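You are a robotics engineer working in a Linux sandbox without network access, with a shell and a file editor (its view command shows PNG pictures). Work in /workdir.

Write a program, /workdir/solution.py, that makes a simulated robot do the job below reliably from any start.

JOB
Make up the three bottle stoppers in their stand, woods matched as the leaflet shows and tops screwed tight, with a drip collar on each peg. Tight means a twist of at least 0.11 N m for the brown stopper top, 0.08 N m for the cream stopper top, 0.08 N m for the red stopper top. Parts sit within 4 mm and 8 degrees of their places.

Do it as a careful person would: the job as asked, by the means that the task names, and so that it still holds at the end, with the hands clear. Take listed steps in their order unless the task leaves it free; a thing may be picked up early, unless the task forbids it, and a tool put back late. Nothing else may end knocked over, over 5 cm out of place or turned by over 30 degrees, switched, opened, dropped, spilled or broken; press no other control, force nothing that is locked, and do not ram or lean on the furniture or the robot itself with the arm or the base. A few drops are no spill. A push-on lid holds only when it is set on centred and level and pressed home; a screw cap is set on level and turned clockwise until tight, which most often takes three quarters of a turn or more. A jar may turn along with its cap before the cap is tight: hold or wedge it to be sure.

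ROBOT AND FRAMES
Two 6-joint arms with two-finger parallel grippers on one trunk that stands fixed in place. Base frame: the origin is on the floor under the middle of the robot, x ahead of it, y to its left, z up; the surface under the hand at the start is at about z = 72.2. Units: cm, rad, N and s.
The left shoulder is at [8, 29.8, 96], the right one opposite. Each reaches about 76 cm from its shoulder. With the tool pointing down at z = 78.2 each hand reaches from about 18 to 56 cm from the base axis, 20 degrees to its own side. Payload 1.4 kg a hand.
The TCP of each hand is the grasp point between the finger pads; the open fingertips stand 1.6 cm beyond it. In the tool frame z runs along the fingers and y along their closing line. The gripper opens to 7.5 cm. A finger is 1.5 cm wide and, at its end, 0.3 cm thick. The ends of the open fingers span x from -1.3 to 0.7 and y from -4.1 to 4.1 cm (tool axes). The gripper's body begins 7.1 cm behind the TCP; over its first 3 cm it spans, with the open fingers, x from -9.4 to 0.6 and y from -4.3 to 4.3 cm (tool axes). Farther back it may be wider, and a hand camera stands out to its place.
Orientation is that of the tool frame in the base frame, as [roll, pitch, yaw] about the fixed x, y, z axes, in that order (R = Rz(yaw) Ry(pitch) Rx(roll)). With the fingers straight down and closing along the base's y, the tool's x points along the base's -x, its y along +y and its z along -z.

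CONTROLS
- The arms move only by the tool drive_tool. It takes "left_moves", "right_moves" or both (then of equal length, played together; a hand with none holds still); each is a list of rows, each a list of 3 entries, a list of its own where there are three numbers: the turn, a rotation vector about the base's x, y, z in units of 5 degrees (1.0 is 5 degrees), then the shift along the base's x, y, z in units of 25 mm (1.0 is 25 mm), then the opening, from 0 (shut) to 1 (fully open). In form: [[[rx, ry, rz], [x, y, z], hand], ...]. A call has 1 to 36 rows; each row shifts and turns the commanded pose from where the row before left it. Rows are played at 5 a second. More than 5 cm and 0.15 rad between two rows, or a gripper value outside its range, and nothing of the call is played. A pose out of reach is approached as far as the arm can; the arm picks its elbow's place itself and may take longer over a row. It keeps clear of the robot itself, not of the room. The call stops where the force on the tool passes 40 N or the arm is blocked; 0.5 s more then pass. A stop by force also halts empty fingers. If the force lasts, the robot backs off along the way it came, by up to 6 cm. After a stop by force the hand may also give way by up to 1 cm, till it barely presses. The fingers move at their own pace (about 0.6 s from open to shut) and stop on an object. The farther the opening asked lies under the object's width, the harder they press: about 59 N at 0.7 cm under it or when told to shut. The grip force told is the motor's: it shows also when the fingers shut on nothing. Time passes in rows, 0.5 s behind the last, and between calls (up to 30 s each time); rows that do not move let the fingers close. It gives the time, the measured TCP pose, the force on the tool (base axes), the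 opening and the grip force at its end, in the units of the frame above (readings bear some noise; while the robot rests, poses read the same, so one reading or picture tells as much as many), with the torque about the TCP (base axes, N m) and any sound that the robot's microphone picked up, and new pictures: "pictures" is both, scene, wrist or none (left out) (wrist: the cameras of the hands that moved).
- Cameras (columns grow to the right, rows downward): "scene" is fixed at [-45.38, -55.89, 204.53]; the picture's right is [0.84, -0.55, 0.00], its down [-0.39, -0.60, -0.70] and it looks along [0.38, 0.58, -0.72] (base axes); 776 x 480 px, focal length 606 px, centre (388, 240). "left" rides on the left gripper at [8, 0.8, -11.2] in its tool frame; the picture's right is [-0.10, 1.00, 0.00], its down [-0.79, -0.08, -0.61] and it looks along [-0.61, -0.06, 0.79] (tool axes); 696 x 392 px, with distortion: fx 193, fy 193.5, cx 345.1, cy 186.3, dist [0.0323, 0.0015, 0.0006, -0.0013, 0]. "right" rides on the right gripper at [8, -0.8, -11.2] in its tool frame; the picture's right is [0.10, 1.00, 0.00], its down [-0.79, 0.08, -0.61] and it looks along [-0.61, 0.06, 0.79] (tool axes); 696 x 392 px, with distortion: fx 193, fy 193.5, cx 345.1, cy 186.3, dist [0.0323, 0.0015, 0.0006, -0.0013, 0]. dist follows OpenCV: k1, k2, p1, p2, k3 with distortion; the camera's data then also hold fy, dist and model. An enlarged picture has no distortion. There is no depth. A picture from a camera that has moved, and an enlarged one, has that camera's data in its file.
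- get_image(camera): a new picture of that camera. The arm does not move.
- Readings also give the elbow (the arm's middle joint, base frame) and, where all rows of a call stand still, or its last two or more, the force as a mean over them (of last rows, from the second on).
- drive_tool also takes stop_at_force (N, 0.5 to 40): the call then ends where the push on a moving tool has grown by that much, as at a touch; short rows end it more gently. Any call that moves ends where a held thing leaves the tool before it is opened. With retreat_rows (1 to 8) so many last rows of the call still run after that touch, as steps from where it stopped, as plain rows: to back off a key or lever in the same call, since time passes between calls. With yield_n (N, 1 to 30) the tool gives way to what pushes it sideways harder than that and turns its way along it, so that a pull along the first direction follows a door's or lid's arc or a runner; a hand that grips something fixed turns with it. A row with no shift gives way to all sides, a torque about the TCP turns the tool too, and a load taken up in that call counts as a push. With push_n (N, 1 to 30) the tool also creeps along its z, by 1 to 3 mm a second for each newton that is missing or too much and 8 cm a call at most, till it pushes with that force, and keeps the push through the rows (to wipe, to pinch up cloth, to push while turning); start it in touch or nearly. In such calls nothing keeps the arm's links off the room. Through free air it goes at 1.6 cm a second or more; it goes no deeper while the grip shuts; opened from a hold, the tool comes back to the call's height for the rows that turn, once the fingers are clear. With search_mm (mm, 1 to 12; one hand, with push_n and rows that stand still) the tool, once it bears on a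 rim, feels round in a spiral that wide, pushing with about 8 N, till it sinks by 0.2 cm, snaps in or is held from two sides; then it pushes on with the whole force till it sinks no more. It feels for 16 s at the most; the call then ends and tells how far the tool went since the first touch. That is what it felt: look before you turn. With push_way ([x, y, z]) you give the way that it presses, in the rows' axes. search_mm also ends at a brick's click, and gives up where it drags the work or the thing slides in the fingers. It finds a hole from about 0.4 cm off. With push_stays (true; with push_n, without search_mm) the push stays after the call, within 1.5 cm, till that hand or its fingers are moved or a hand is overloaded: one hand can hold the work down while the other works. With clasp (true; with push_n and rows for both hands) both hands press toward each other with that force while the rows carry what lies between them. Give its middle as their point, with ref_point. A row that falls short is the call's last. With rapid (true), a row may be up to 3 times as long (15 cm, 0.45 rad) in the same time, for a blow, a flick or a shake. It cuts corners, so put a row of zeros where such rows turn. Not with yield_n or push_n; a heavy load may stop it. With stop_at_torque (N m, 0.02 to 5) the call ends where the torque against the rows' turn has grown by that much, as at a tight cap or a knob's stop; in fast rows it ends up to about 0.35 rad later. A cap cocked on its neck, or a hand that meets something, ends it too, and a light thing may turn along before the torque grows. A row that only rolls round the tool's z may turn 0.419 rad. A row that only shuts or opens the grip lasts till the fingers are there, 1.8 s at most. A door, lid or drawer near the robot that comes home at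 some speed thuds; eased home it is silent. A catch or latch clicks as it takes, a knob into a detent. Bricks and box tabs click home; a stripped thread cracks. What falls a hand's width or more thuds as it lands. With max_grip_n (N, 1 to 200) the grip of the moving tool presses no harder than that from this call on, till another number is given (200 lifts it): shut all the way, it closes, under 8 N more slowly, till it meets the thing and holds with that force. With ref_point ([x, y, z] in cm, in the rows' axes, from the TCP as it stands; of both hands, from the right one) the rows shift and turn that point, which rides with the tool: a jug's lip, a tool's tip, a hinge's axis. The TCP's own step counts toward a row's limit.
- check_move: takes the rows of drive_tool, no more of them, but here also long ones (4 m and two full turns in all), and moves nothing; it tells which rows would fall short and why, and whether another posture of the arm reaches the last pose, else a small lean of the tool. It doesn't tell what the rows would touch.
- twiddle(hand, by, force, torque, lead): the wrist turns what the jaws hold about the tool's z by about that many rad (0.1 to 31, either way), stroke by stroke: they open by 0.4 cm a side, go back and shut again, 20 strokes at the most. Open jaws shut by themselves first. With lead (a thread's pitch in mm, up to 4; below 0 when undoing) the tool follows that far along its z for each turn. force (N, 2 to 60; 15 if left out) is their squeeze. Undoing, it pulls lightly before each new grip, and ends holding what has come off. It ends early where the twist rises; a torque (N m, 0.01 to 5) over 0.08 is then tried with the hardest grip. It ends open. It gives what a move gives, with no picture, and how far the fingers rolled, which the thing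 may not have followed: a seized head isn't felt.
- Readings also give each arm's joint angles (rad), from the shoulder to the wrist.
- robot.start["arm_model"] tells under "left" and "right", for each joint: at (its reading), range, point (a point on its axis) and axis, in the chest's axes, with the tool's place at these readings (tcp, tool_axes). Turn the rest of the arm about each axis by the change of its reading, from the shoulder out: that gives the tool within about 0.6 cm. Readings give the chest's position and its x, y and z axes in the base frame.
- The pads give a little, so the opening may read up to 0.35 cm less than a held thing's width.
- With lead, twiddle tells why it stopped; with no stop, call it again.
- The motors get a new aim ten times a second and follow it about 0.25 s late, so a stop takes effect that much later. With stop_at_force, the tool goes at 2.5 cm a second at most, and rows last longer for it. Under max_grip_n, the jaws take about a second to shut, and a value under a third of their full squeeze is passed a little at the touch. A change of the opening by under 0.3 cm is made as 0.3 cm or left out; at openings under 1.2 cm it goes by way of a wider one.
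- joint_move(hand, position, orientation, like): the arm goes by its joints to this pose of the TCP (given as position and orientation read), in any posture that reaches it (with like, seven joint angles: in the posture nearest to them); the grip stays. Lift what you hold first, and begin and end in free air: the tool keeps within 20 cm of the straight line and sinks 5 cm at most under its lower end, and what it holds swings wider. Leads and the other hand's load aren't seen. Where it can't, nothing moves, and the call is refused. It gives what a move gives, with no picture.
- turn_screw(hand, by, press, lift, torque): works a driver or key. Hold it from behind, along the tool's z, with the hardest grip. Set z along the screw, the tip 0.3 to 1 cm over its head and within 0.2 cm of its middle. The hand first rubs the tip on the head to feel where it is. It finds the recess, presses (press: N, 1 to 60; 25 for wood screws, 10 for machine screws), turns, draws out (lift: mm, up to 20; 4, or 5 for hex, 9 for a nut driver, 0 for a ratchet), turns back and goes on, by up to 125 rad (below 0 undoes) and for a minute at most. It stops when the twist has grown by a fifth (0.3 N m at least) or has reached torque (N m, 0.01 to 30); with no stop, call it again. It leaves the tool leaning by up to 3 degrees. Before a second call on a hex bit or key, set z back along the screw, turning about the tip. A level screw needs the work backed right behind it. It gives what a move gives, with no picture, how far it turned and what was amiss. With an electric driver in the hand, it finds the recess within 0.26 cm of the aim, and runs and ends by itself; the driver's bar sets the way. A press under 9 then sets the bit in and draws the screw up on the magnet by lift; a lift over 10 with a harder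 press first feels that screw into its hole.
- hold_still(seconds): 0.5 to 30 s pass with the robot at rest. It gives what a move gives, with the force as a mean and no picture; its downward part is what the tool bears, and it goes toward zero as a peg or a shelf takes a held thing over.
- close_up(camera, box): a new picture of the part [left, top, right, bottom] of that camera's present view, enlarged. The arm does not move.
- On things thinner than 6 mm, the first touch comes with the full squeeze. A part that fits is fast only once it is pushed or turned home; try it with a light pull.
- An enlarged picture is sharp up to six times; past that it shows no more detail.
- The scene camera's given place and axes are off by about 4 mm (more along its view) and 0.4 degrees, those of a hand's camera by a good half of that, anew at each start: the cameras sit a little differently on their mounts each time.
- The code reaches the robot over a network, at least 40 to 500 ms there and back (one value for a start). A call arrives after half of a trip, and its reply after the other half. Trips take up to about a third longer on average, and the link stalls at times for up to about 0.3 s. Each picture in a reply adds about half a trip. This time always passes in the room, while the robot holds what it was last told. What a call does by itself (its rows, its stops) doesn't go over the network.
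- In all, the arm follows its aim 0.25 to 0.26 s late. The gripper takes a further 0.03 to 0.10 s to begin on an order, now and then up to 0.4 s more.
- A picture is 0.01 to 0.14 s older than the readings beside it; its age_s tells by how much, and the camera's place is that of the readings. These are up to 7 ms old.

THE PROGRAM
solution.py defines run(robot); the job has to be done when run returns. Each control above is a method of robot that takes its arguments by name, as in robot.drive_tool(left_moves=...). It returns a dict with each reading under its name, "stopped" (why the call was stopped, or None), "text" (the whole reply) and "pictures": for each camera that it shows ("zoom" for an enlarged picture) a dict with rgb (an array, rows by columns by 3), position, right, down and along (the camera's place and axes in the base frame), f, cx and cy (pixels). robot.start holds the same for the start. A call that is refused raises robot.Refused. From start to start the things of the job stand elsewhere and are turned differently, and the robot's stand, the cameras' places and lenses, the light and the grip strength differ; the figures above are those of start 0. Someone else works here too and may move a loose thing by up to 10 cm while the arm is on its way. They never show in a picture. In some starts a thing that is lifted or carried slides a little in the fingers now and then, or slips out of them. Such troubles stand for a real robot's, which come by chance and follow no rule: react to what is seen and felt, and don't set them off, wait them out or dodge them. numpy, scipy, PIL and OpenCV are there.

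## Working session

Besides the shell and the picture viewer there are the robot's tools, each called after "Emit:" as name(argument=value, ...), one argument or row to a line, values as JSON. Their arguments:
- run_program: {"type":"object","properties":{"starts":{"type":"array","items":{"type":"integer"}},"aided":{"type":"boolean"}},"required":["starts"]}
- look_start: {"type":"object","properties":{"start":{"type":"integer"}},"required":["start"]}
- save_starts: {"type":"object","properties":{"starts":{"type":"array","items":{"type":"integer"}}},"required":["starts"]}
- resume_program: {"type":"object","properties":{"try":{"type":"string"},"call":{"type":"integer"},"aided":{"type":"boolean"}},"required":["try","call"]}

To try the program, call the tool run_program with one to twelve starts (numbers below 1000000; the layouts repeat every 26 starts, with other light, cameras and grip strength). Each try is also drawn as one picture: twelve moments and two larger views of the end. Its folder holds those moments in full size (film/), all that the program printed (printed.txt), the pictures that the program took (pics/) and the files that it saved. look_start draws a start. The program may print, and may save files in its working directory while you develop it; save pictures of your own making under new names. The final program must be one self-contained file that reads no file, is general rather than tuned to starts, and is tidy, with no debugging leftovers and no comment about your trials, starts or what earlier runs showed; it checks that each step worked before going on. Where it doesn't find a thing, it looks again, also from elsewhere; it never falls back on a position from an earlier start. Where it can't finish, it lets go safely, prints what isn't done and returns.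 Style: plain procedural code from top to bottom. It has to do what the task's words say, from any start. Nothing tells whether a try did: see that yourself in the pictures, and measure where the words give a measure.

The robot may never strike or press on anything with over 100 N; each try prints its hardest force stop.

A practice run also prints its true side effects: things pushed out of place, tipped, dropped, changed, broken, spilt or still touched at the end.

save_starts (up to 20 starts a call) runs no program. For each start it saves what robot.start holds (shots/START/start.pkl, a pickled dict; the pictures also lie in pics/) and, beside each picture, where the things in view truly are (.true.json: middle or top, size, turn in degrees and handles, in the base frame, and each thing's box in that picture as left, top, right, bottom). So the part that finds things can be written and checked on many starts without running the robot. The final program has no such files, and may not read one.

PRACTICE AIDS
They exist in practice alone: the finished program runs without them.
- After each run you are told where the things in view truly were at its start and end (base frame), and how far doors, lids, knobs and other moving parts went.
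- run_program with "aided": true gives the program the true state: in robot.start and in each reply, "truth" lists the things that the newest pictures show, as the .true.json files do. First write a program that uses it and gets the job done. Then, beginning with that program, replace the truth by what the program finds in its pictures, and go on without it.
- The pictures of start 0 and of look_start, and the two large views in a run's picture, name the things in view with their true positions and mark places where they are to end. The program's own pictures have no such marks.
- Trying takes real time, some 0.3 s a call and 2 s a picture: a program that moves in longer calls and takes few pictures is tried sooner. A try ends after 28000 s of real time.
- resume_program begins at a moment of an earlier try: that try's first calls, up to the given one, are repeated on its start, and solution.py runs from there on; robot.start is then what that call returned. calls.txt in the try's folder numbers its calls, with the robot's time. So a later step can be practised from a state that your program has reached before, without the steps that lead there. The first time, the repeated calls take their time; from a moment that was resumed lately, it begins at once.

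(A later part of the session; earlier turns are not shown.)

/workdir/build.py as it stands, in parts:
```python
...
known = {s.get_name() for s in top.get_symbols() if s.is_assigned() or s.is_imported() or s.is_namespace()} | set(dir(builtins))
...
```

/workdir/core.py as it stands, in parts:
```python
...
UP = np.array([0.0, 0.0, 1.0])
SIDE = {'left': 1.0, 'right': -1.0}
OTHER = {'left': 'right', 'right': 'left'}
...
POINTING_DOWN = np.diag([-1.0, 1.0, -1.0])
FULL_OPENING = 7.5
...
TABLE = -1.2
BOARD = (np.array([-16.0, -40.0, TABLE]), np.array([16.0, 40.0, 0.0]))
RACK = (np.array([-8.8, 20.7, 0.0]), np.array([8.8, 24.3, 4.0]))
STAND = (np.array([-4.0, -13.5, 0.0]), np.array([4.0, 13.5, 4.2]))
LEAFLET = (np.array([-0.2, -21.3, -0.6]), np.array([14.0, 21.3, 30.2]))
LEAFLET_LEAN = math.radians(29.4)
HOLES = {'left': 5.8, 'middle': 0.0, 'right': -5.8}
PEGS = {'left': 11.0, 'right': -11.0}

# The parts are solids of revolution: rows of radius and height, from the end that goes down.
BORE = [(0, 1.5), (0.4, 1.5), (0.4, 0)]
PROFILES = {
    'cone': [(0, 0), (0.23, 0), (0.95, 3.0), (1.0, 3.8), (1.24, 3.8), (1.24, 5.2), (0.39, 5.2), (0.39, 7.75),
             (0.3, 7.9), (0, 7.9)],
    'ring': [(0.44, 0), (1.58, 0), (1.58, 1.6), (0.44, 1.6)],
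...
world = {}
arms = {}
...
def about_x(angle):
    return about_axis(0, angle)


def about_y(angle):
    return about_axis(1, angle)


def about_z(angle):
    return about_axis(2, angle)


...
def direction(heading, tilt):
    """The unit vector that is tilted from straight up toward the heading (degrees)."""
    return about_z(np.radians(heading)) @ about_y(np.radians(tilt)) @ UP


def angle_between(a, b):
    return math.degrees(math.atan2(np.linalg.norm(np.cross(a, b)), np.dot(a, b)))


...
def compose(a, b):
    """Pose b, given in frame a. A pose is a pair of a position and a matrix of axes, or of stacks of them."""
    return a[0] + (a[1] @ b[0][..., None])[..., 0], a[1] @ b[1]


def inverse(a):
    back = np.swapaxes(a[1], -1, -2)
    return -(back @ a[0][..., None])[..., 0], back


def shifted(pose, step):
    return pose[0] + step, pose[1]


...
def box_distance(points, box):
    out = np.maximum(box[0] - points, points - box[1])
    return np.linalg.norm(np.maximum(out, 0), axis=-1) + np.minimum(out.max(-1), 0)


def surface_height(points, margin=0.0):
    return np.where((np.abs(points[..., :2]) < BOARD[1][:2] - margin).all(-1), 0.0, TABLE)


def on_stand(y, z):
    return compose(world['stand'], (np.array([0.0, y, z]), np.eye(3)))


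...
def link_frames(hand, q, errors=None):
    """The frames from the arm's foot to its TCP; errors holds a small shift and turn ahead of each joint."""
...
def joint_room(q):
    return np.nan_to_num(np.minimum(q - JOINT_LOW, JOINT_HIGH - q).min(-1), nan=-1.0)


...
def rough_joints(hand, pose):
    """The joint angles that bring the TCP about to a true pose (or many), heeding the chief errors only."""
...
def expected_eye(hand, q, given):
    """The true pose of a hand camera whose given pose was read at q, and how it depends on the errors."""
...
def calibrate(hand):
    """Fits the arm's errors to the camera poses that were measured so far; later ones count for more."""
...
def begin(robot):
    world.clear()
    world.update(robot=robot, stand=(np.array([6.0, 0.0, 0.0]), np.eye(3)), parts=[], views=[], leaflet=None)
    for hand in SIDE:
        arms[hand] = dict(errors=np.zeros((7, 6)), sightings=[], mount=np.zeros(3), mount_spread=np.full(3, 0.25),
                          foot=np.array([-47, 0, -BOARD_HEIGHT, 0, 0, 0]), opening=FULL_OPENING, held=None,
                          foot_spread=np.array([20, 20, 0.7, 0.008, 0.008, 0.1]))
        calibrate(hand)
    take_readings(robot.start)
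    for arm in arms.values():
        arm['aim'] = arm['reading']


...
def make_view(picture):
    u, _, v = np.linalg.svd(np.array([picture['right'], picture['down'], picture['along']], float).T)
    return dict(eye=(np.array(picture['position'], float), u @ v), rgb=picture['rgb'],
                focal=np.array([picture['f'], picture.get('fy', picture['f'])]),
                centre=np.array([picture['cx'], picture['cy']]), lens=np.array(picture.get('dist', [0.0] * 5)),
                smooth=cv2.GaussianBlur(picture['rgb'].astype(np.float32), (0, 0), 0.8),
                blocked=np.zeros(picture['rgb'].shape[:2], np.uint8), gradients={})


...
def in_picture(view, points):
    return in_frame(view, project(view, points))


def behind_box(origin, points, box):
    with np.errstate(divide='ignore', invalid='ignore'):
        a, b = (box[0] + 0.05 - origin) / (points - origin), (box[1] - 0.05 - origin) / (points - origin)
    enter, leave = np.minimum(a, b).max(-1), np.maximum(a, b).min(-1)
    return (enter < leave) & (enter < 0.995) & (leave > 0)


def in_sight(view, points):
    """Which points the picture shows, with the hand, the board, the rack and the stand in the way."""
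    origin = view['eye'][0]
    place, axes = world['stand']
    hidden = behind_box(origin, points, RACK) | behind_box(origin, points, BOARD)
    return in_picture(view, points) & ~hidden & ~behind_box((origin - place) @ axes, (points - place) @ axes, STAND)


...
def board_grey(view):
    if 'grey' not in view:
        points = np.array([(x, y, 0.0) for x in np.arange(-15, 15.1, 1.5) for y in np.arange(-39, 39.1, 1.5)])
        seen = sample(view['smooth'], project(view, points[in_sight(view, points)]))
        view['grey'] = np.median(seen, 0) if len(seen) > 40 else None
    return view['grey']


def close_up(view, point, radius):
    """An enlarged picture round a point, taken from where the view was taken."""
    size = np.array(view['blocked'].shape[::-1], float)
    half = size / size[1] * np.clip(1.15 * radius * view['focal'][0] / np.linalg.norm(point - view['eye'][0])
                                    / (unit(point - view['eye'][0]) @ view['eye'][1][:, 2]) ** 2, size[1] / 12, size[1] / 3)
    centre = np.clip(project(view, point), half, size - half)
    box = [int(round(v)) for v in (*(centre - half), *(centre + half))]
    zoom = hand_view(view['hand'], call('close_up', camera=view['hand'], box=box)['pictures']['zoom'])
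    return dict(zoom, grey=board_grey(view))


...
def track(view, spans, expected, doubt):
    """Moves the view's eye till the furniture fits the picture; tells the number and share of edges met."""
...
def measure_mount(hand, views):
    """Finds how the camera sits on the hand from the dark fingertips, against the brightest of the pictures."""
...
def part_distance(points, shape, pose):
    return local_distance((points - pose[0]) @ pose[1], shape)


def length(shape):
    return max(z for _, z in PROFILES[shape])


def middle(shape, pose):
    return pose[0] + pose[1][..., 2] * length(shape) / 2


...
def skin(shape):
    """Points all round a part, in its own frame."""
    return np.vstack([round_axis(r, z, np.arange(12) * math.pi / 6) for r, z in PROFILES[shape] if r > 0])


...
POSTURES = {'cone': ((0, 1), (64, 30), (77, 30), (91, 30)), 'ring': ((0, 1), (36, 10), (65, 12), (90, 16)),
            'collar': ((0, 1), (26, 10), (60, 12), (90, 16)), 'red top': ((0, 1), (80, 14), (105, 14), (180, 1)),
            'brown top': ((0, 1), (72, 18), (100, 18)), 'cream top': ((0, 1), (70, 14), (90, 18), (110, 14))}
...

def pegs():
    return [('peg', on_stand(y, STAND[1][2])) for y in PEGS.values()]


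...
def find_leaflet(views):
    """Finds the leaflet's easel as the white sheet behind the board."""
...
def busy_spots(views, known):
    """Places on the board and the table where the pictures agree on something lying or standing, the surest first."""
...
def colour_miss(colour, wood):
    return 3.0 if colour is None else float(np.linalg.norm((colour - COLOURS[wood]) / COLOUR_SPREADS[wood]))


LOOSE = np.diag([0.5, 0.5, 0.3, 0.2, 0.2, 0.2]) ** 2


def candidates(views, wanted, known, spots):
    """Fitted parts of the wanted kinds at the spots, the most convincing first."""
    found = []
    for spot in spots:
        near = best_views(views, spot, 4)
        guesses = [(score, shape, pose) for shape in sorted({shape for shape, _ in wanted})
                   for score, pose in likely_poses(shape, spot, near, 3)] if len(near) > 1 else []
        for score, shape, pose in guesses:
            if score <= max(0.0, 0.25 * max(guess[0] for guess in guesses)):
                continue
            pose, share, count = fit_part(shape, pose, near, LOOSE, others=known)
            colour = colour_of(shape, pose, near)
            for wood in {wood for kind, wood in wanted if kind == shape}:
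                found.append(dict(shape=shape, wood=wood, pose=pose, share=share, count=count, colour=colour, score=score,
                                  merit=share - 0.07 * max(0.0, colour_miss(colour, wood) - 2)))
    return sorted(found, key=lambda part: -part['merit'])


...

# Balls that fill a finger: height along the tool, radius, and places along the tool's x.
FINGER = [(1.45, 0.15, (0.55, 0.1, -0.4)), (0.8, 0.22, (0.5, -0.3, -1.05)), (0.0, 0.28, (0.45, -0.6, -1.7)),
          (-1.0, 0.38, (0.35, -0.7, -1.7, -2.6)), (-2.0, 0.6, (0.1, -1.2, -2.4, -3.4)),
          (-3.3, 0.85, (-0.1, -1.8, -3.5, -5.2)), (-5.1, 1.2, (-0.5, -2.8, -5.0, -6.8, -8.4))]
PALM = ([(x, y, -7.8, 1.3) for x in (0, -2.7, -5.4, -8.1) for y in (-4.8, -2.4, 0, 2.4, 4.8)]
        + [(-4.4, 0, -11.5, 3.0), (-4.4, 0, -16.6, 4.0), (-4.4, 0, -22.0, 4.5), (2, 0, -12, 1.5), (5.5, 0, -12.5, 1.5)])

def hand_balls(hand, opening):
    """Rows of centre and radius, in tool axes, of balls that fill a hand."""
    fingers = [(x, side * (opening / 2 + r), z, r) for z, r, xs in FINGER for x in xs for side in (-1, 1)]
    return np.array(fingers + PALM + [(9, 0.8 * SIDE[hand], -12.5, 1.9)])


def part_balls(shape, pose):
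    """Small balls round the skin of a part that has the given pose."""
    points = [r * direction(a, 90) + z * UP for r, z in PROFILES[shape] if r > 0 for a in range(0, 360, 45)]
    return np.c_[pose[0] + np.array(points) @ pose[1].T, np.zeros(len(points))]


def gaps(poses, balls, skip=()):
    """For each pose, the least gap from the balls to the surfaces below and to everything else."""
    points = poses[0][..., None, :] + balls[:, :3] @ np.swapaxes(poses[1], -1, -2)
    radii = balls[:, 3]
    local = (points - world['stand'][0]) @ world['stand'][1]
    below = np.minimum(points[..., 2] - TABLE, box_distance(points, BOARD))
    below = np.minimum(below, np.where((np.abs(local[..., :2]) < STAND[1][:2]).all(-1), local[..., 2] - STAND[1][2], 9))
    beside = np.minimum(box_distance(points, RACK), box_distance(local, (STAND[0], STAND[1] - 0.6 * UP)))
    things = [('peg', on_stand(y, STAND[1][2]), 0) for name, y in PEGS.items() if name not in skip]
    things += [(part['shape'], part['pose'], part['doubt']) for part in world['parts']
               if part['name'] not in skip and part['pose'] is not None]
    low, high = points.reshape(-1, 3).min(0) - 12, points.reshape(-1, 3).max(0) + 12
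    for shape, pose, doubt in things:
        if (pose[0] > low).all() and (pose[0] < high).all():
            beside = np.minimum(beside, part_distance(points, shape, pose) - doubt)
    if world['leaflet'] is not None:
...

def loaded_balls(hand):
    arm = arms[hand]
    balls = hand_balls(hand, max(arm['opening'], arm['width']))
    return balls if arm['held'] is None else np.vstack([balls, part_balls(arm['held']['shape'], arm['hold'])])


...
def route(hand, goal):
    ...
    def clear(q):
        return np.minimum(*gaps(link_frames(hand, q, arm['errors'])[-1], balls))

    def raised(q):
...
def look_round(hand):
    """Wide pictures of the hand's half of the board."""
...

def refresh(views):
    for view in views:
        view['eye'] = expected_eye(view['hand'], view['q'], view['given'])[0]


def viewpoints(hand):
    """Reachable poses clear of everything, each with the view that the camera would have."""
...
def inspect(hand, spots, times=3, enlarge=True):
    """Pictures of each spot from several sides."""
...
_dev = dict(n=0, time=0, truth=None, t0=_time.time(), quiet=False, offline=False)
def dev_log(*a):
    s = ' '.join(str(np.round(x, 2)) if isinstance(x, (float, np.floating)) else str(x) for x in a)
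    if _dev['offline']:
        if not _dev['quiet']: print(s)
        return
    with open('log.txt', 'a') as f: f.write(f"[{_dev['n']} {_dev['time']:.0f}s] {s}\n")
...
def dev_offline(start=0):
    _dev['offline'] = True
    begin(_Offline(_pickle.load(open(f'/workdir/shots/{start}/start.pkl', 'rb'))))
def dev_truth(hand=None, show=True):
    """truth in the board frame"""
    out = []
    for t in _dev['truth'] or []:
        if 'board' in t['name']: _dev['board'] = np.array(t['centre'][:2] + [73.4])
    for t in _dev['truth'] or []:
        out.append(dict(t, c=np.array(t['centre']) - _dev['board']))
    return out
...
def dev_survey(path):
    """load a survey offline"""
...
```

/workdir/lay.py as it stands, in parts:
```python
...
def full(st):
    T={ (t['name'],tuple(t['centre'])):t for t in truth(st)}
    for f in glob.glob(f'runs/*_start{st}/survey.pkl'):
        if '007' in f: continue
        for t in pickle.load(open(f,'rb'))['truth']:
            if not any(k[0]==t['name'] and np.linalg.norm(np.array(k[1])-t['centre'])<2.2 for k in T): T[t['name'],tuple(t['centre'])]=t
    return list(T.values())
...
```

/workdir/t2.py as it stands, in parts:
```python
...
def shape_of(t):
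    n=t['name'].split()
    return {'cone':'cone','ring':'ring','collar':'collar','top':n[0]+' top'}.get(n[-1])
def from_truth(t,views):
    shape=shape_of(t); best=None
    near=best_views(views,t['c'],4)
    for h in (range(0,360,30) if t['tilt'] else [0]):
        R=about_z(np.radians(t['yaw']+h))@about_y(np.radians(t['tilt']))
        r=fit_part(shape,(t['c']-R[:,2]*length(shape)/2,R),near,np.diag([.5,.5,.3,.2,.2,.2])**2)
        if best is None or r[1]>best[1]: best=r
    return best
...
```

```bash
cd /workdir && cat exp4.py exp5.py exp6.py; ls runs
```

```text
def servo(hand, goal, within=0.06, tries=6):
    arm = arms[hand]
    for i in range(tries):
        miss = goal[0] - tool_pose(hand)[0]
        if np.linalg.norm(miss[:2]) < within and abs(miss[2]) < 0.2: break
        if abs(miss[2]) < 0.12: miss[2] = 0
        drive(hand, [shifted(arm['aim'], 0.8*miss)], 0.4, rests=0)
    dev_log('  servo', i, goal[0] - tool_pose(hand)[0])
def feel(hand, name, height, offset, hole, stud_top=8.3):
    arm = arms[hand]
    photograph(hand); c = true_of(name)[0]['c']; T = tool_pose(hand)
    cone = [t for t in true_of('cone') if np.linalg.norm((t['c']-hole)[:2]) < 2]; tip = cone[0]['c'].copy() if cone else hole.copy(); tip[2] = stud_top
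    touch = shifted(T, tip + np.r_[offset, height/2] - c)
    move(hand, shifted(touch, 0.4*UP)); servo(hand, shifted(touch, 0.4*UP))
    lead = (arm['aim'][0] - arm['reading'][0]) * (1, 1, 0)
    out = []
    drive(hand, [shifted(reach(hand, touch)[1], lead), shifted(pressing(hand, shifted(touch, -0.15*UP), tip, -1.2*UP), lead)], 0.1, rests=1)
    out.append(tool_pose(hand)[0] - touch[0])
    centre = arm['aim']
    for R in (0.25, 0.4, 0.55, 0.7, 0.85):
        if out[-1][2] < -0.3: break
        drive(hand, [shifted(centre, R*direction(a, 90)) for a in range(0, 361, 40)], 0.5, rests=0)
        out.append(tool_pose(hand)[0] - touch[0])
    photograph(hand)
    dev_log('feel', offset, ' '.join(str(o) for o in out), true_of(name)[0]['c'], true_of(name)[0]['tilt'], tip)
    return touch, out[-1][2] < -0.3
def run(robot):
    dev_resume(robot, '/workdir/runs/013_start2/topover_168.pkl')
    hand = 'right'; hole = np.array([6, -5.8, 4.2]); arm = arms[hand]
    for k in range(6):
        touch, ok = feel(hand, 'red stopper', 3.7, (0, 0), hole)
        if ok: break
        drive(hand, [reach(hand, tool_pose(hand))[1], reach(hand, shifted(touch, 0.8*UP))[1]], 0.3)
    drive(hand, [pressing(hand, tool_pose(hand), hole + 4*UP, -3*UP)], 0.2)
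    for k in range(13):
        T0 = tool_pose(hand); head = math.degrees(math.atan2(T0[1][1, 2], T0[1][0, 2]))
        r = drive(hand, [pressing(hand, turned(T0, hole, about_z(-math.radians(b))), hole + 4*UP, -3*UP) for b in np.linspace(0, head+40, 20)], 1)
        T1 = tool_pose(hand)
        look(hand, hole, f'stroke {k} {force(hand, r)} head {math.degrees(math.atan2(T1[1][1, 2], T1[1][0, 2])):.1f}', hole+4*UP if k % 3 == 0 else None)
        drive(hand, [reach(hand, T1)[1]], rests=0)
        grip(hand, 4.8)
        c = true_of('red stopper')[0]['c'] + 0.45*UP
        drive(hand, [reach(hand, gp(c, h, 25, 0.6))[1] for h in np.linspace(-40, 80, 20)], 1)
        settle(hand, gp(c, 80, 25, 0.6), 0.15, 2)
        grip(hand, 0)
        dev_state('stroke')
def run(robot):
    begin(robot); hand = 'left'; arm = arms[hand]; D = []
    def go(qs, tag, rests=0):
        steps, aim = [], arm['aim']
        for q in qs:
            p = link_frames(hand, q)[-1]; steps.append(difference(aim, p)); aim = p
        steps += [np.zeros(6)]*rests
        r = call('drive_tool', pictures='none', left_moves=[[(s[3:]/math.radians(5)).tolist(), (s[:3]/2.5).tolist(), arm['opening']/7.5] for s in steps])
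        arm['aim'] = aim
        D.append((tag, qs[-1], arm['q'], solve_joints(hand, arm['reading']), force(hand, r), arm['reading'][0], r['time']))
    q0 = solve_joints(hand, (np.array([44, 5, 88.]), tool_axes(-30, 35)))
    drive(hand, list(zip(*link_frames(hand, joint_path(arm['q'], q0)[1:])[-1])))
    amp = np.array([0.012, 0.012, 0.012, 0.04, 0.04, 0.04])
    for t in list(np.linspace(0, 1, 5)) + list(np.linspace(1, -1, 13))[1:] + list(np.linspace(-1, 1, 13))[1:]:
        go([q0 + amp*t], 'tri')
    rng = np.random.default_rng(1)
    for mode in ('plain', 'dither1', 'dither2'):
        for k in range(5):
            go([q0 + amp*rng.choice([-1, 1], 6)], 'off')
            if mode == 'plain': go([q0], mode, 1)
            elif mode == 'dither1': go([q0 + amp*0.8*(1-i/12)*(-1)**i for i in range(13)], mode)
            else: go([q0 + amp*0.7*(1-i/20)*(-1)**(i//2) for i in range(21)], mode)
    arm['opening'] = 0
    for lean in (25, 45):
        for z in (82, 76, 75.5, 75, 74.5, 74, 73.5, 73, 72.5, 73.5, 74.5, 76, 82):
            q = solve_joints(hand, (np.array([38, 8, z]), tool_axes(-30, lean)))
            drive(hand, list(zip(*link_frames(hand, joint_path(solve_joints(hand, arm['aim']), q)[1:])[-1])), 0.5)
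            go([q], f'push{lean}', 3)
    dev_save('ident', D)
def run(robot):
    dev_resume(robot, '/workdir/runs/014_start2/stroke_274.pkl')
    hand = 'right'; hole = np.array([6, -5.8, 4.2]); arm = arms[hand]
    look(hand, hole, 'begin')
    for F in (3, 10, 20, 30):
        T0 = tool_pose(hand)
        drive(hand, [pressing(hand, T0, hole + 4*UP, -f*UP) for f in np.linspace(0, F, 5)], 0.3)
        for k in range(2):
            r = drive(hand, [pressing(hand, turned(T0, hole, about_z(-math.radians(b))), hole + 4*UP, -F*UP) for b in np.linspace(12*k, 12*k+12, 4)], 0.3, rests=3)
            f = force(hand, r); tz = f[5] + np.cross(tool_pose(hand)[0] - hole, f[:3])[2]/100
            look(hand, hole, f'F {F} {f} tz {tz:.2f}', see=False)
        drive(hand, [reach(hand, tool_pose(hand))[1]], 0.3)
    v = look(hand, hole, 'end')
    c = true_of('cone'); c = [t for t in c if abs(t['c'][1]+5.8) < 2][0]['c']
    hold = compose(inverse(tool_pose(hand)), (c - 3.95*UP, np.eye(3)))
    move(hand, shifted(tool_pose(hand), 7*UP), 0.3)
    R = tool_axes(-75, 92); L = (np.array([36, -6, 100]) - _dev['board'], R)
    poses = [compose((L[0]-3.5*R[:, 2], R @ about_z(a)), inverse(hold)) for a in np.radians(np.arange(0, 360, 10))]
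    P = max(poses, key=lambda p: joint_room(rough_joints(hand, p)))
    arm.update(held=dict(shape='cone'), hold=hold)
    travel(hand, P); settle(hand, P)
    look(hand, L[0], 'shown', tool_pose(hand)[0], see=False)
    cone = compose(tool_pose(hand), hold); dev_log('cone expected', cone[0] + 3.95*cone[1][:, 2])
    hand = 'left'; arm = arms[hand]; arm['opening'] = 5.0
    travel(hand, shifted(L, -8*R[:, 2])); look(hand, L[0], 'before', L[0], see=False)
    c = [t for t in true_of('cone') if t['c'][2] > 15][0]['c']
    G = (c + (5.0-3.95-1.6)*cone[1][:, 2], swing(R[:, 2], cone[1][:, 2]) @ R)
    move(hand, G); settle(hand, G); look(hand, L[0], 'at', L[0], see=False)
    dev_state('meet')
    r = grip(hand, 0, max_grip_n=60); look(hand, L[0], 'gripped', L[0], see=False)
    a0 = arm['aim']; q0 = arm['q']; r0 = arms['right']['reading']
    for a in range(4, 90, 4):
        r = drive(hand, [(a0[0], a0[1] @ about_z(math.radians(a)))], 0.3, rests=2)
        z = arm['reading'][1][:, 2]
        dev_log(a, 'J7', np.degrees(arm['q'][5]-q0[5]), 'right turned', np.degrees(difference(r0, arms['right']['reading'])[3:] @ z), 'tq', force(hand, r)[3:] @ z*100, force('right', r)[3:] @ z*100, 'w', arm['width'], arms['right']['width'])
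    look(hand, L[0], 'after', L[0], see=False)
002_start1
004_start5
005_start16
005_start2
005_start5
006_start5
007_start16
007_start25
008_start0
008_start1
008_start2
008_start3
009_start2
010_start2
011_start2
012_start2
013_start2
014_start2
015_start2
016_start10
016_start12
016_start14
016_start15
016_start17
016_start18
016_start19
016_start20
016_start22
016_start23
016_start24
016_start25
017_start13
017_start16
017_start5
017_start7
019_start25
020_start13
020_start17
020_start18
020_start19
020_start20
020_start23
020_start24
020_start3
```

View /workdir/start0/pics/000_scene.png

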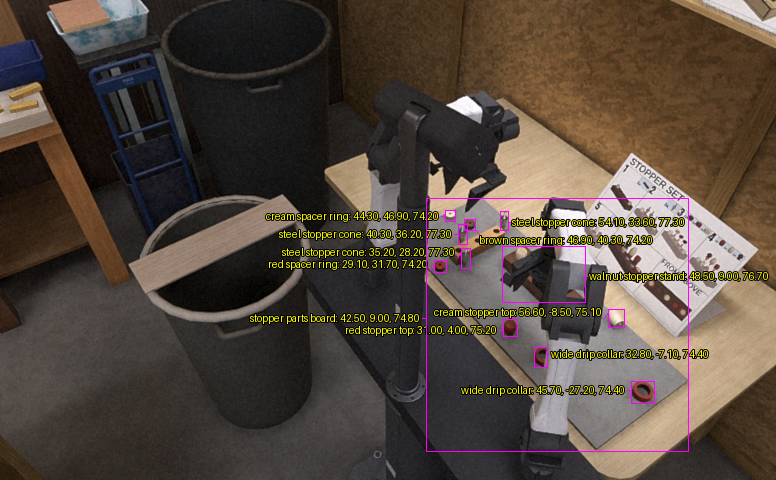

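```bash
cd /workdir && python - <<'EOF'
import re
a=open('src/a_base.py').read()
a=a.replace('''HOLES = {'left': 5.8, 'middle': 0.0, 'right': -5.8}
PEGS = {'left': 11.0, 'right': -11.0}
''','''HOLES = {'left': 5.8, 'middle': 0.0, 'right': -5.8}
PEGS = {'left': 11.0, 'right': -11.0}

# The leaflet's woods for each hole: the ring's, then the top's.
WOODS = {'left': ('cream', 'brown'), 'middle': ('red', 'cream'), 'right': ('brown', 'red')}
KIT = ([('cone', 'steel')] * 3 + [('ring', ring) for ring, _ in WOODS.values()]
       + [(top + ' top', top) for _, top in WOODS.values()] + [('collar', 'red')] * 2)
''')
a=a.replace('''def surface_height(points, margin=0.0):
    return np.where((np.abs(points[..., :2]) < BOARD[1][:2] - margin).all(-1), 0.0, TABLE)
''','''def in_stand_axes(points):
    return (points - world['stand'][0]) @ world['stand'][1]


def surface_height(points, margin=0.0):
    """The height of the table, the board, the rack or the stand under each point."""
    height = np.full(points.shape[:-1], TABLE)
    for places, (low, high) in ((points, BOARD), (points, RACK), (in_stand_axes(points), STAND)):
        height[((places[..., :2] > low[:2] + margin) & (places[..., :2] < high[:2] - margin)).all(-1)] = high[2]
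    return height


def furniture_distance(points):
    return np.min([points[..., 2] - TABLE, box_distance(points, BOARD), box_distance(points, RACK),
                   box_distance(in_stand_axes(points), STAND)], 0)
''')
a=a.replace('''    world.update(robot=robot, stand=(np.array([6.0, 0.0, 0.0]), np.eye(3)), parts=[], views=[], leaflet=None)
''','''    world.update(robot=robot, stand=(np.array([6.0, 0.0, 0.0]), np.eye(3)), leaflet=None,
                 parts=[dict(shape=shape, wood=wood, pose=None, seat=None) for shape, wood in KIT])
''')
open('src/a_base.py','w').write(a)

b=open('src/b_vision.py').read()
b=b.replace('''    place, axes = world['stand']
    hidden = behind_box(origin, points, RACK) | behind_box(origin, points, BOARD)
    return in_picture(view, points) & ~hidden & ~behind_box((origin - place) @ axes, (points - place) @ axes, STAND)
''','''    hidden = behind_box(origin, points, RACK) | behind_box(origin, points, BOARD)
    return in_picture(view, points) & ~hidden & ~behind_box(in_stand_axes(origin), in_stand_axes(points), STAND)
''')
open('src/b_vision.py','w').write(b)

c=open('src/c_search.py').read()
c=re.sub(r"KIT = \[\('cone'.*?\n.*?\n", "", c, count=1)
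c=c.replace('''def pegs():
    return [('peg', on_stand(y, STAND[1][2])) for y in PEGS.values()]
''','''def known_things(but=()):
    """The shapes and poses of the pegs and of the parts whose places are known."""
    return ([('peg', on_stand(y, STAND[1][2])) for y in PEGS.values()]
            + [(part['shape'], part['pose']) for part in world['parts']
               if part['pose'] is not None and not any(part is other for other in but)])
''')
c=c.replace('''                found.append(dict(shape=shape, wood=wood, pose=pose, share=share, count=count, colour=colour, score=score,
                                  merit=share - 0.07 * max(0.0, colour_miss(colour, wood) - 2)))
    return sorted(found, key=lambda part: -part['merit'])
''','''                miss = colour_miss(colour, wood)
                merit = share * min(1.0, count / 120) - 0.07 * max(0.0, miss - 2) - 0.005 * miss
                found.append((merit - ENOUGH[shape], shape, wood, pose))
    return sorted(found, key=lambda fit: -fit[0])


def rests_freely(shape, pose):
    """Whether a part at this pose lies on something and sinks into nothing."""
    points = np.vstack([pose[0] + skin(shape) @ pose[1].T, middle(shape, pose)])
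    gap = furniture_distance(points).min()
    for other, place in known_things():
        gap = min(gap, part_distance(points, other, place).min())
        if np.linalg.norm(middle(other, place) - middle(shape, pose)) < 1.4:
            return False
    return -0.45 < gap < 0.5


def lost_parts():
    return [part for part in world['parts'] if part['pose'] is None and all(arm['held'] is not part for arm in arms.values())]


def recognise(views, spots):
    """Gives the lost parts the poses of what is found at the spots."""
    wanted = [(part['shape'], part['wood']) for part in lost_parts()]
    for merit, shape, wood, pose in candidates(views, wanted, known_things(), spots):
        takers = [part for part in lost_parts() if (part['shape'], part['wood']) == (shape, wood)]
        if merit > 0 and takers and rests_freely(shape, pose):
            takers[0]['pose'] = pose
            dev_log('found', wood, shape, middle(shape, pose), 'axis', pose[1][:, 2], 'merit', merit)  #dev
''')
c=c.replace('''LOOSE = np.diag([0.5, 0.5, 0.3, 0.2, 0.2, 0.2]) ** 2

''','''LOOSE = np.diag([0.5, 0.5, 0.3, 0.2, 0.2, 0.2]) ** 2
ENOUGH = {shape: 0.32 if shape == 'cone' else 0.45 for shape in POSTURES}

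''')
open('src/c_search.py','w').write(c)

d=open('src/d_motion.py').read()
old=d[d.index('def hand_balls'):d.index('def loaded_balls')]
new='''def hand_balls(hand, opening):
    """Rows of centre and radius, in tool axes, of balls that fill a hand at an opening (or at many)."""
    fingers = [(x, side * r, z, r) for z, r, xs in FINGER for x in xs for side in (-1, 1)]
    balls = np.array(fingers + PALM + [(9, 0.8 * SIDE[hand], -12.5, 1.9)])
    balls[:, 3] += 0.025 * np.linalg.norm(balls[:, :3] - PAD, axis=1)
    apart = np.zeros_like(balls)
    apart[:len(fingers), 1] = np.sign(balls[:len(fingers), 1]) / 2
    return balls + np.multiply.outer(opening, apart)


def gaps(poses, balls, but=()):
    """For each pose, the least gap from the balls to the surfaces below and to everything else."""
    points = poses[0][..., None, :] + balls[..., :3] @ np.swapaxes(poses[1], -1, -2)
    local = in_stand_axes(points)
    below = np.minimum(points[..., 2] - TABLE, box_distance(points, BOARD))
    below = np.minimum(below, np.where((np.abs(local[..., :2]) < STAND[1][:2]).all(-1), local[..., 2] - STAND[1][2], 99))
    beside = np.minimum(box_distance(points, RACK), box_distance(local, (STAND[0], STAND[1] - 0.6 * UP)))
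    low, high = points.reshape(-1, 3).min(0) - 12, points.reshape(-1, 3).max(0) + 12
    for shape, pose in known_things(but):
        if (pose[0] > low).all() and (pose[0] < high).all():
            beside = np.minimum(beside, part_distance(points, shape, pose))
    if world['leaflet'] is not None:
        beside = np.minimum(beside, box_distance((points - world['leaflet'][0]) @ world['leaflet'][1], LEAFLET))
    return (below - balls[..., 3]).min(-1), (beside - balls[..., 3]).min(-1)


'''
d=d.replace(old,new)
d=d.replace('''    return balls if arm['held'] is None else np.vstack([balls, part_balls(arm['held']['shape'], arm['hold'])])
''','''    if arm['held'] is None:
        return balls
    points = arm['hold'][0] + skin(arm['held']['shape']) @ arm['hold'][1].T
    return np.vstack([balls, np.c_[points, np.zeros(len(points))]])
''')
d=d.replace('''# Balls that fill a finger''','''# The middle of the pads, in tool axes.
PAD = np.array([-0.05, 0.0, 1.0])

# Balls that fill a finger''')
d=d.replace('''        return np.minimum(*gaps(link_frames(hand, q, arm['errors'])[-1], balls))
''','''        below, beside = gaps(link_frames(hand, q, arm['errors'])[-1], balls)
        return np.minimum(0.4 * below, beside)
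''')
open('src/d_motion.py','w').write(d)

e=open('src/e_looking.py').read()
e=e.replace('''def refresh(views):
    for view in views:
        view['eye'] = expected_eye(view['hand'], view['q'], view['given'])[0]


''','')
e+='''

def nearer_hand(point):
    return min(SIDE, key=lambda hand: np.linalg.norm((link_frames(hand, arms[hand]['q'], arms[hand]['errors'])[0][0] - point)[:2]))


def take_stock(hand, views):
    """Looks closer at what the wide pictures show, beginning with this hand, till the lost parts are found."""
    tried = []
    for _ in range(4):
        if not lost_parts():
            break
        spots = busy_spots([view for view in views if not view['enlarged']], known_things())
        spots = [spot for spot in spots if all(np.linalg.norm(spot - other) > 1.5 for other in tried)][:len(lost_parts()) + 2]
        tried += spots
        for looker in (hand, OTHER[hand]):
            mine = [spot for spot in spots if nearer_hand(spot) == looker]
            if mine and lost_parts():
                views = views + inspect(looker, mine)
                recognise(views, mine)
                hand = looker


def survey():
    """Ties both arms to the board and finds the leaflet and the parts."""
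    views = []
    for hand in SIDE:
        first = not arms[hand]['sightings']
        if first and arms[OTHER[hand]]['sightings']:
            arms[hand].update(foot=arms[OTHER[hand]]['errors'][0], foot_spread=np.array([1.5, 1.5, 0.7, 0.008, 0.008, 0.02]))
            calibrate(hand)
        own = look_round(hand)
        if first:
            measure_mount(hand, own)
        views += own
    find_leaflet(views)
    take_stock('right', views)
'''
open('src/e_looking.py','w').write(e)
b=open('src/b_vision.py').read()
b=b.replace("blocked=np.zeros(picture['rgb'].shape[:2], np.uint8), gradients={})","blocked=np.zeros(picture['rgb'].shape[:2], np.uint8), gradients={}, enlarged=False)")
b=b.replace("return dict(zoom, grey=board_grey(view))","return dict(zoom, grey=board_grey(view), enlarged=True)")
open('src/b_vision.py','w').write(b)
EOF
cat > src/f_planning.py <<'EOF'
# ---------------------------------------------------------------- choosing grasps

# The height on each shape's axis where the pads take it, and the tilts at which it may be put down.
WAISTS = {'cone': 4.7, 'ring': 0.9, 'collar': 1.2, 'red top': 2.15, 'brown top': 2.7, 'cream top': 1.9}
RESTS = {'cone': (91,), 'ring': (0, 20), 'collar': (0, 20), 'red top': (0, 87), 'brown top': (0, 72), 'cream top': (0, 90)}
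REVERSIBLE = ('ring', 'collar')
SPARE = 1.5
REGRASP = 3.0


def tool_turns(cants):
    """Tool axes of every heading and lean, with the closing line so many degrees off level."""
    heading, cant, lean = np.radians(np.array(list(itertools.product(range(0, 360, 15), cants, range(-35, 66, 5)))).T)
    return about_z(heading) @ about_x(cant) @ about_y(-lean) @ POINTING_DOWN


LEVEL_TURNS = tool_turns([0])
ALL_TURNS = tool_turns([0, -10, 10, -20, 20, -28, 28])


def waist(shape, pose):
    return pose[0] + WAISTS[shape] * pose[1][..., 2]


def lacking(have, least, ample):
    """The cost of having little room: none where it is ample, 1 at the least that will do, endless below that."""
    return np.where(have < least, np.inf, (np.maximum(ample - have, 0) / (ample - least)) ** 2)


def pose_costs(hand, poses, openings, but):
    """The cost of coming down to each tool pose, and how far short of it the fingers have to stop."""
    room = np.minimum(*[joint_room(rough_joints(hand, shifted(poses, height * UP))) for height in (0, 6)])
    costs, short = 3 * lacking(room, 0.04, 0.3), np.zeros(len(room))
    rows = np.nonzero(np.isfinite(costs) & (poses[1][:, 2, 2] < -0.25))[0]
    costs[np.setdiff1d(np.arange(len(room)), rows)] = np.inf
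    if len(rows):
        balls = hand_balls(hand, np.broadcast_to(openings, room.shape)[rows])
        below, beside = gaps((poses[0][rows], poses[1][rows]), balls, but)
        above = gaps((poses[0][rows] + 2.5 * UP, poses[1][rows]), balls, but)[1]
        short[rows] = np.maximum(0.2 - below, 0)
        costs[rows] += 2 * lacking(0.55 - short[rows], 0, 0.5) + 3 * lacking(np.minimum(beside, above), 0.2, 1.3)
    return costs, short


def pinches(shape, pose, turns):
    """The tool poses that take a part under these turns, the openings that they need and the cost of their skew."""
    centre, closing = waist(shape, pose), turns[:, :, 1]
    across = (pose[0] + skin(shape) @ pose[1].T - centre) @ closing.T
    low, high = across.min(0), across.max(0)
    skew = np.arcsin(np.minimum(np.abs(closing @ pose[1][:, 2]), 1))
    costs = 4 * np.sin(2 * skew) ** 2 + skew + 6 * closing[:, 2] ** 2 + lacking(FULL_OPENING - high + low, 1.2, SPARE)
    places = centre + closing * (low + high)[:, None] / 2 - turns @ PAD
    return (places, turns), np.minimum(high - low + SPARE, FULL_OPENING), costs


def lies_in_hand(shape, axis, turns):
    """A number for the way that a part's axis lies in the hand under each turn."""
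    x, y, z = (axis @ turns).T
    way = np.where(z > 0, -1, 1) if shape in REVERSIBLE else 1
    lean, skew = np.degrees([np.arctan2(-way * x, -way * z), np.arcsin(np.clip(way * y, -1, 1))])
    return (np.rint(lean / 5) % 72 * 13 + np.rint(skew / 15) + 6).astype(int)


def seat_costs(hand, shape, poses, openings, but):
    """The cost of setting a part on its seat from each tool pose; the camera guides better where it looks down."""
    return pose_costs(hand, poses, openings, but)[0] + 1.5 * (1 + poses[1][:, 2, 2])


def clear_spots(part):
    """Places spread over the board where there is room to put a part down."""
    grid = np.array([(x, y, 1.5) for x in np.arange(-11, 11.1, 2) for y in np.arange(-35, 35.1, 2)])
    room = gaps((grid, np.eye(3)), np.zeros((1, 4)), [part])[1] - length(part['shape']) / 2
    spots = []
    for i in np.argsort(0.12 * grid[:, 0] - np.minimum(room, 6)):
        if room[i] > 2.5 and all(np.linalg.norm(grid[i, :2] - spot[:2]) > 8 for spot in spots):
            spots.append(grid[i] * (1, 1, 0))
    return spots[:14]


def way_stations(part):
    """Resting poses to put a part down in, each with the cost of every turn of either hand there."""
    shape, stations = part['shape'], []
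    for spot, tilt in itertools.product(clear_spots(part), RESTS[shape]):
        lying = about_y(math.radians(tilt))
        centre = spot - ((skin(shape) - WAISTS[shape] * UP) @ lying.T)[:, 2].min() * UP
        costs = {hand: pose_costs(hand, (centre - LEVEL_TURNS @ PAD, LEVEL_TURNS), 6.5, [part])[0] for hand in SIDE}
        for heading in range(0, 360, 15) if tilt else [0]:
            axes = about_z(math.radians(heading)) @ lying
            pose = centre - WAISTS[shape] * axes[:, 2], axes
            skewed = pinches(shape, pose, LEVEL_TURNS)[2] + 0.5 * (0 < tilt < 45)
            stations.append(dict(pose=pose, costs={hand: costs[hand] + skewed for hand in SIDE},
                                 lies=lies_in_hand(shape, axes[:, 2], LEVEL_TURNS)))
    return stations


def plan(part, seat):
    """The first grasp of the cheapest way to a seat, by way of stations where no one grasp serves at both ends."""
    shape, pose = part['shape'], part['pose']
    turns = about_z(math.atan2(pose[1][1, 2], pose[1][0, 2])) @ ALL_TURNS
    poses, openings, skewed = pinches(shape, pose, turns)
    lies = lies_in_hand(shape, pose[1][:, 2], turns)
    seated, widths, _ = pinches(shape, shifted(seat, 0.4 * UP), LEVEL_TURNS)
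    starts, to_come, stations = {}, {}, []
    for hand in SIDE:
        starts[hand] = pose_costs(hand, poses, openings, [part])
        to_come[hand] = np.full(72 * 13, np.inf)
        np.minimum.at(to_come[hand], lies_in_hand(shape, UP, LEVEL_TURNS), seat_costs(hand, shape, seated, widths - 0.7, [part]))

    def cheapest():
        totals = {hand: starts[hand][0] + skewed + to_come[hand][lies] for hand in SIDE}
        return min((totals[hand].min(), hand, totals[hand].argmin()) for hand in SIDE)

    if cheapest()[0] > REGRASP:
        stations = way_stations(part)
        for _ in range(3):
            for station in stations:
                station['to come'] = REGRASP + min((station['costs'][hand] + to_come[hand][station['lies']]).min() for hand in SIDE)
            for station, hand in itertools.product(stations, SIDE):
                np.minimum.at(to_come[hand], station['lies'], station['costs'][hand] + station['to come'])
    cost, hand, i = cheapest()
    return dict(cost=cost, hand=hand, pose=(poses[0][i] + starts[hand][1][i] * UP, turns[i]), opening=openings[i], stations=stations)


def holding_poses(hold, pose, step=10):
    """The tool poses that bring a held part to a pose, all round its axis."""
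    spins = about_z(np.radians(np.arange(0, 360, step)))
    return compose((pose[0], pose[1] @ spins), inverse(hold))


def best_station(hand, part, hold, stations):
    """The cost, the part's pose and the tool's pose for putting a held part down where it is best taken on from."""
    best = math.inf, None, None
    for station in sorted(stations, key=lambda station: station['to come']):
        if station['to come'] < best[0]:
            poses = holding_poses(hold, station['pose'])
            costs, short = pose_costs(hand, poses, 6.5, [part])
            i = costs.argmin()
            if costs[i] + station['to come'] < best[0]:
                best = costs[i] + station['to come'], station['pose'], (poses[0][i] + short[i] * UP, poses[1][i])
    return best
EOF
python build.py
cat > t8.py <<'EOF'
# offline: recognise on stored surveys, then cache layouts
from t2 import *
from core import _dev
import time
from multiprocessing import Pool
def one(f):
    _dev['quiet']=True
    views=dev_survey(f); t0=time.time(); wide=None
    for v in views:
        v['enlarged']=v['focal'][0]>260
        if not v['enlarged']:
            track(v,(3,2,2),v['eye'],np.diag([.12]*3+[.005]*3)**2); wide=v; old=expected_eye(v['hand'],v['q'],v['given'])[0]
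        else: v['eye']=compose(wide['eye'],compose(inverse(old),v['eye']))
    find_leaflet(views[:16]); tried=[]; log=[]
    for r in range(4):
        if not lost_parts(): break
        spots=busy_spots([v for v in (views[:16] if r==0 else views) if not v['enlarged']],known_things())
        spots=[s for s in spots if all(np.linalg.norm(s-o)>1.5 for o in tried)][:len(lost_parts())+2]; tried+=spots
        recognise(views,spots); log.append(len(lost_parts()))
    T=[t for t in dev_truth() if shape_of(t)]; bad=[]
    for p in world['parts']:
        if p['pose'] is None: bad.append(('LOST',p['shape'],p['wood'])); continue
        c=middle(p['shape'],p['pose']); t=min(T,key=lambda t:np.linalg.norm(t['c']-c)); tilt=angle_between(p['pose'][1][:,2],UP)
        if p['shape'] in REVERSIBLE: tilt=min(tilt,180-tilt)
        if np.linalg.norm(t['c']-c)>0.4 or shape_of(t)!=p['shape'] or abs(tilt-t['tilt'])>6 or (p['shape']=='ring' and p['wood'] not in t['name']): bad.append((p['shape'],p['wood'],c.round(1).tolist(),round(tilt),t['name'],t['c'].round(1).tolist(),t['tilt']))
    st=int(f.split('start')[1].split('/')[0])
    for t in T:
        if not any(p['pose'] is not None and np.linalg.norm(middle(p['shape'],p['pose'])-t['c'])<1 for p in world['parts']):
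            for p in lost_parts():
                if p['shape']==shape_of(t) and (p['shape']!='ring' or p['wood'] in t['name']): p['pose']=from_truth(t,views)[0]; break
    for a in arms.values(): a.pop('sample view',None)
    pickle.dump(dict(arms=arms,parts=world['parts'],leaflet=world['leaflet']),open(f'lays/{st}.pkl','wb'))
    return f[5:-11],log,round(time.time()-t0),bad
if __name__=='__main__':
    import os; os.makedirs('lays',exist_ok=True)
    F={int(f.split('start')[1].split('/')[0]):f for f in sorted(glob.glob('runs/*/survey.pkl')) if '007' not in f}
    for r in Pool(2).imap(one,list(F.values())): print(*r,flush=True)
EOF
export OMP_NUM_THREADS=1; time python t8.py
```

```text
008_start0 [1, 1, 1, 1] 64 [('LOST', 'cream top', 'cream')]
008_start1 [0] 47 []
008_start2 [1, 0] 49 []
020_start3 [1, 0] 46 []
016_start10 [0] 39 [('cream top', 'cream', [-9.3, -20.5, 1.8], 83, 'cream stopper top', [-9.3, -20.4, 1.7], 90)]
016_start12 [1, 0] 47 []
016_start14 [1, 0] 42 []
016_start15 [1, 0] 43 [('cream top', 'cream', [7.9, -25.9, 1.8], 83, 'cream stopper top', [7.8, -25.9, 1.7], 90)]
020_start17 [0] 36 []
020_start18 [2, 1, 1, 1] 76 [('LOST', 'cone', 'steel')]
020_start19 [0] 40 []
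020_start20 [1, 0] 46 []
016_start22 [0] 37 [('cream top', 'cream', [-13.6, -7.0, 1.9], 62, 'cream stopper top', [-13.4, -6.8, 1.7], 90)]
020_start23 [1, 0] 46 []
020_start24 [1, 0] 41 []
019_start25 [1, 1, 1, 1] 57 [('LOST', 'ring', 'cream')]
020_start13 [0] 35 []
017_start16 [0] 37 []
017_start5 [1, 1, 1, 1] 49 [('cream top', 'cream', [2.7, -32.0, 1.7], 80, 'cream stopper top', [2.6, -32.0, 1.7], 90), ('LOST', 'red top', 'red')]
017_start7 [0] 35 []
real	7m49.604s
user	13m22.728s
sys	0m17.838s
```

```bash
cd /workdir && cat > t9.py <<'EOF'
# offline: plan the whole job on cached layouts
from core import *
from core import _dev
import pickle,glob,sys,time
from multiprocessing import Pool
def describe(T):
    z=T[1][:,2]; y=T[1][:,1]; h=math.degrees(math.atan2(-y[0],y[1])); cant=math.degrees(math.asin(y[2]))
    return f"h{h:.0f} l{math.degrees(math.atan2(z@direction(h,90),-z[2])):.0f}"+(f" c{cant:.0f}" if abs(cant)>2 else '')
def load(st):
    dev_offline(0); _dev['quiet']=True
    d=pickle.load(open(f'lays/{st}.pkl','rb')); arms.update(d['arms']); world.update(parts=d['parts'],leaflet=d['leaflet'])
def one(st):
    load(st); out=f"{st} B{-arms['left']['errors'][0,:2]}"; t0=time.time()
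    steps=[('cone','steel',y,0.4) for y in HOLES.values()][::-1]+[('ring',WOODS[k][0],HOLES[k],5.6) for k in HOLES][::-1]+[(WOODS[k][1]+' top',WOODS[k][1],HOLES[k],7.3) for k in HOLES]+[('collar','red',y,4.2) for y in PEGS.values()]
    for shape,wood,y,z in steps:
        seat=on_stand(y,z); P=[p for p in world['parts'] if (p['shape'],p['wood'])==(shape,wood) and p['seat'] is None and p['pose'] is not None]
        if not P: out+=f' | {shape} missing'; continue
        way,part=min([(plan(p,seat),p) for p in P],key=lambda w:w[0]['cost'])
        s=f" | {wood[0]}{shape.split()[-1][:3]} {way['cost']:.1f}"; first=way['cost']
        for k in range(4):
            if not np.isfinite(way['cost']): s+=f" at {middle(shape,part['pose'])} ax{part['pose'][1][:,2]}"; break
            hand=way['hand']; hold=compose(inverse(way['pose']),part['pose'])
            if shape in REVERSIBLE and hold[1][2,2]>0: hold=compose(hold,(length(shape)*UP,about_x(math.pi)))
            poses=holding_poses(hold,shifted(seat,0.4*UP)); c=seat_costs(hand,shape,poses,way['opening']-.7,[part]); i=c.argmin()
            b=best_station(hand,part,hold,way['stations'])
            d=f" {hand[0].upper()}[{describe(way['pose'])}"
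            if c[i]<=b[0] and np.isfinite(c[i]): s+=(d+f">{describe((poses[0][i],poses[1][i]))}]" if first>2 or '-v' in sys.argv else hand[0].upper()); break
            if b[1] is None: s+=d+' STUCK'; break
            s+=d+f">{describe(b[2])} @{b[1][0][:2].round()}]"; part['pose']=b[1]
            if 0<angle_between(b[1][1][:,2],UP)<45: part['pose']=(b[1][0]*(1,1,0),np.eye(3))
            way=plan(part,seat)
        part['pose']=seat; part['seat']=(y,z); out+=s
    return out+f' ({time.time()-t0:.0f}s)'
if __name__=='__main__':
    S=[int(a) for a in sys.argv[1:] if a[0]!='-'] or sorted(int(f[5:-4]) for f in glob.glob('lays/*.pkl'))
    for r in Pool(2).imap(one,S): print(r,flush=True)
EOF
export OMP_NUM_THREADS=1; time python t9.py 2 14 17 20 -v
```

```text
2 B[41.7  -0.93] | scon 0.3 L[h13 l25>h-67 l24] | scon 0.1 L[h39 l15>h-71 l16] | scon 0.1 L[h-34 l5>h-102 l5] | brin 2.5 L[h-89 l50>h-69 l51 c-4] | rrin 0.3 L[h51 l15>h-39 l15] | crin 0.2 L[h67 l-0>h77 l-4] | btop 0.1 L[h-24 l50>h-141 l-22] | ctop 0.9 R[h1 l-25>h0 l65] | rtop 0.1 R[h5 l15>h5 l13] | rcol 0.5 L[h-96 l45>h-96 l46] | rcol 0.1 R[h-89 l-15>h-73 l13] (5s)
14 B[48.14 -5.47] | scon 0.6 L[h-48 l40>h-36 l39] | scon 0.5 L[h37 l40>h-63 l35] | scon 0.3 L[h-96 l25>h-36 l24] | brin 0.5 R[h11 l30>h11 l31] | rrin 1.2 L[h-33 l35>h-33 l34] | crin 0.5 L[h-99 l25>h-39 l27 c-3] | btop 10.5 R[h75 l42 c-20>h-105 l44 c-17 @[-10. -33.]] R[h-120 l-35>h-0 l37] | ctop 1.4 R[h-41 l55 c-10>h-83 l-33] | rtop 0.1 R[h-26 l20>h-16 l15] | rcol 0.3 L[h-121 l30>h-81 l31] | rcol 0.0 R[h-15 l-0>h-85 l-0] (7s)
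17 B[46.91  3.65] | scon 0.3 L[h119 l25>h-51 l26] | scon 0.2 L[h62 l20>h-58 l20] | scon 5.0 L[h24 l30 c-10>h93 l14 @[-11.  26.]] L[h90 l-35>h0 l56] | brin 0.6 L[h71 l30>h-59 l29] | rrin 1.7 L[h90 l-20>h80 l-20] | crin 1.4 L[h0 l25>h0 l63] | btop 0.4 L[h33 l-35>h4 l38] | ctop 2.9 L[h-55 l55 c10>h-140 l-35] | rtop 0.2 R[h55 l30>h55 l29] | rcol 0.0 L[h0 l20>h90 l-5] | rcol 0.2 R[h16 l30>h76 l29] (8s)
20 B[42.15  8.78] | scon 0.0 L[h52 l-5>h73 l-5] | scon 0.0 L[h53 l-0>h64 l1] | scon 0.0 L[h90 l-0>h-90 l1] | brin 0.3 L[h105 l-10>h75 l-11] | rrin 0.2 L[h71 l-5>h71 l-6] | crin 0.1 L[h59 l-5>h69 l-6] | btop 0.2 L[h-14 l45>h-128 l-29] | ctop 10.6 L[h43 l17 c-28>h101 l23 c-15 @[-2. 29.]] L[h-60 l55>h-140 l-35] | rtop 0.1 R[h13 l25>h13 l24] | rcol 0.1 L[h-18 l20>h82 l20] | rcol 0.1 R[h5 l15>h85 l14] (7s)
real	0m14.878s
user	0m24.811s
sys	0m1.683s
```

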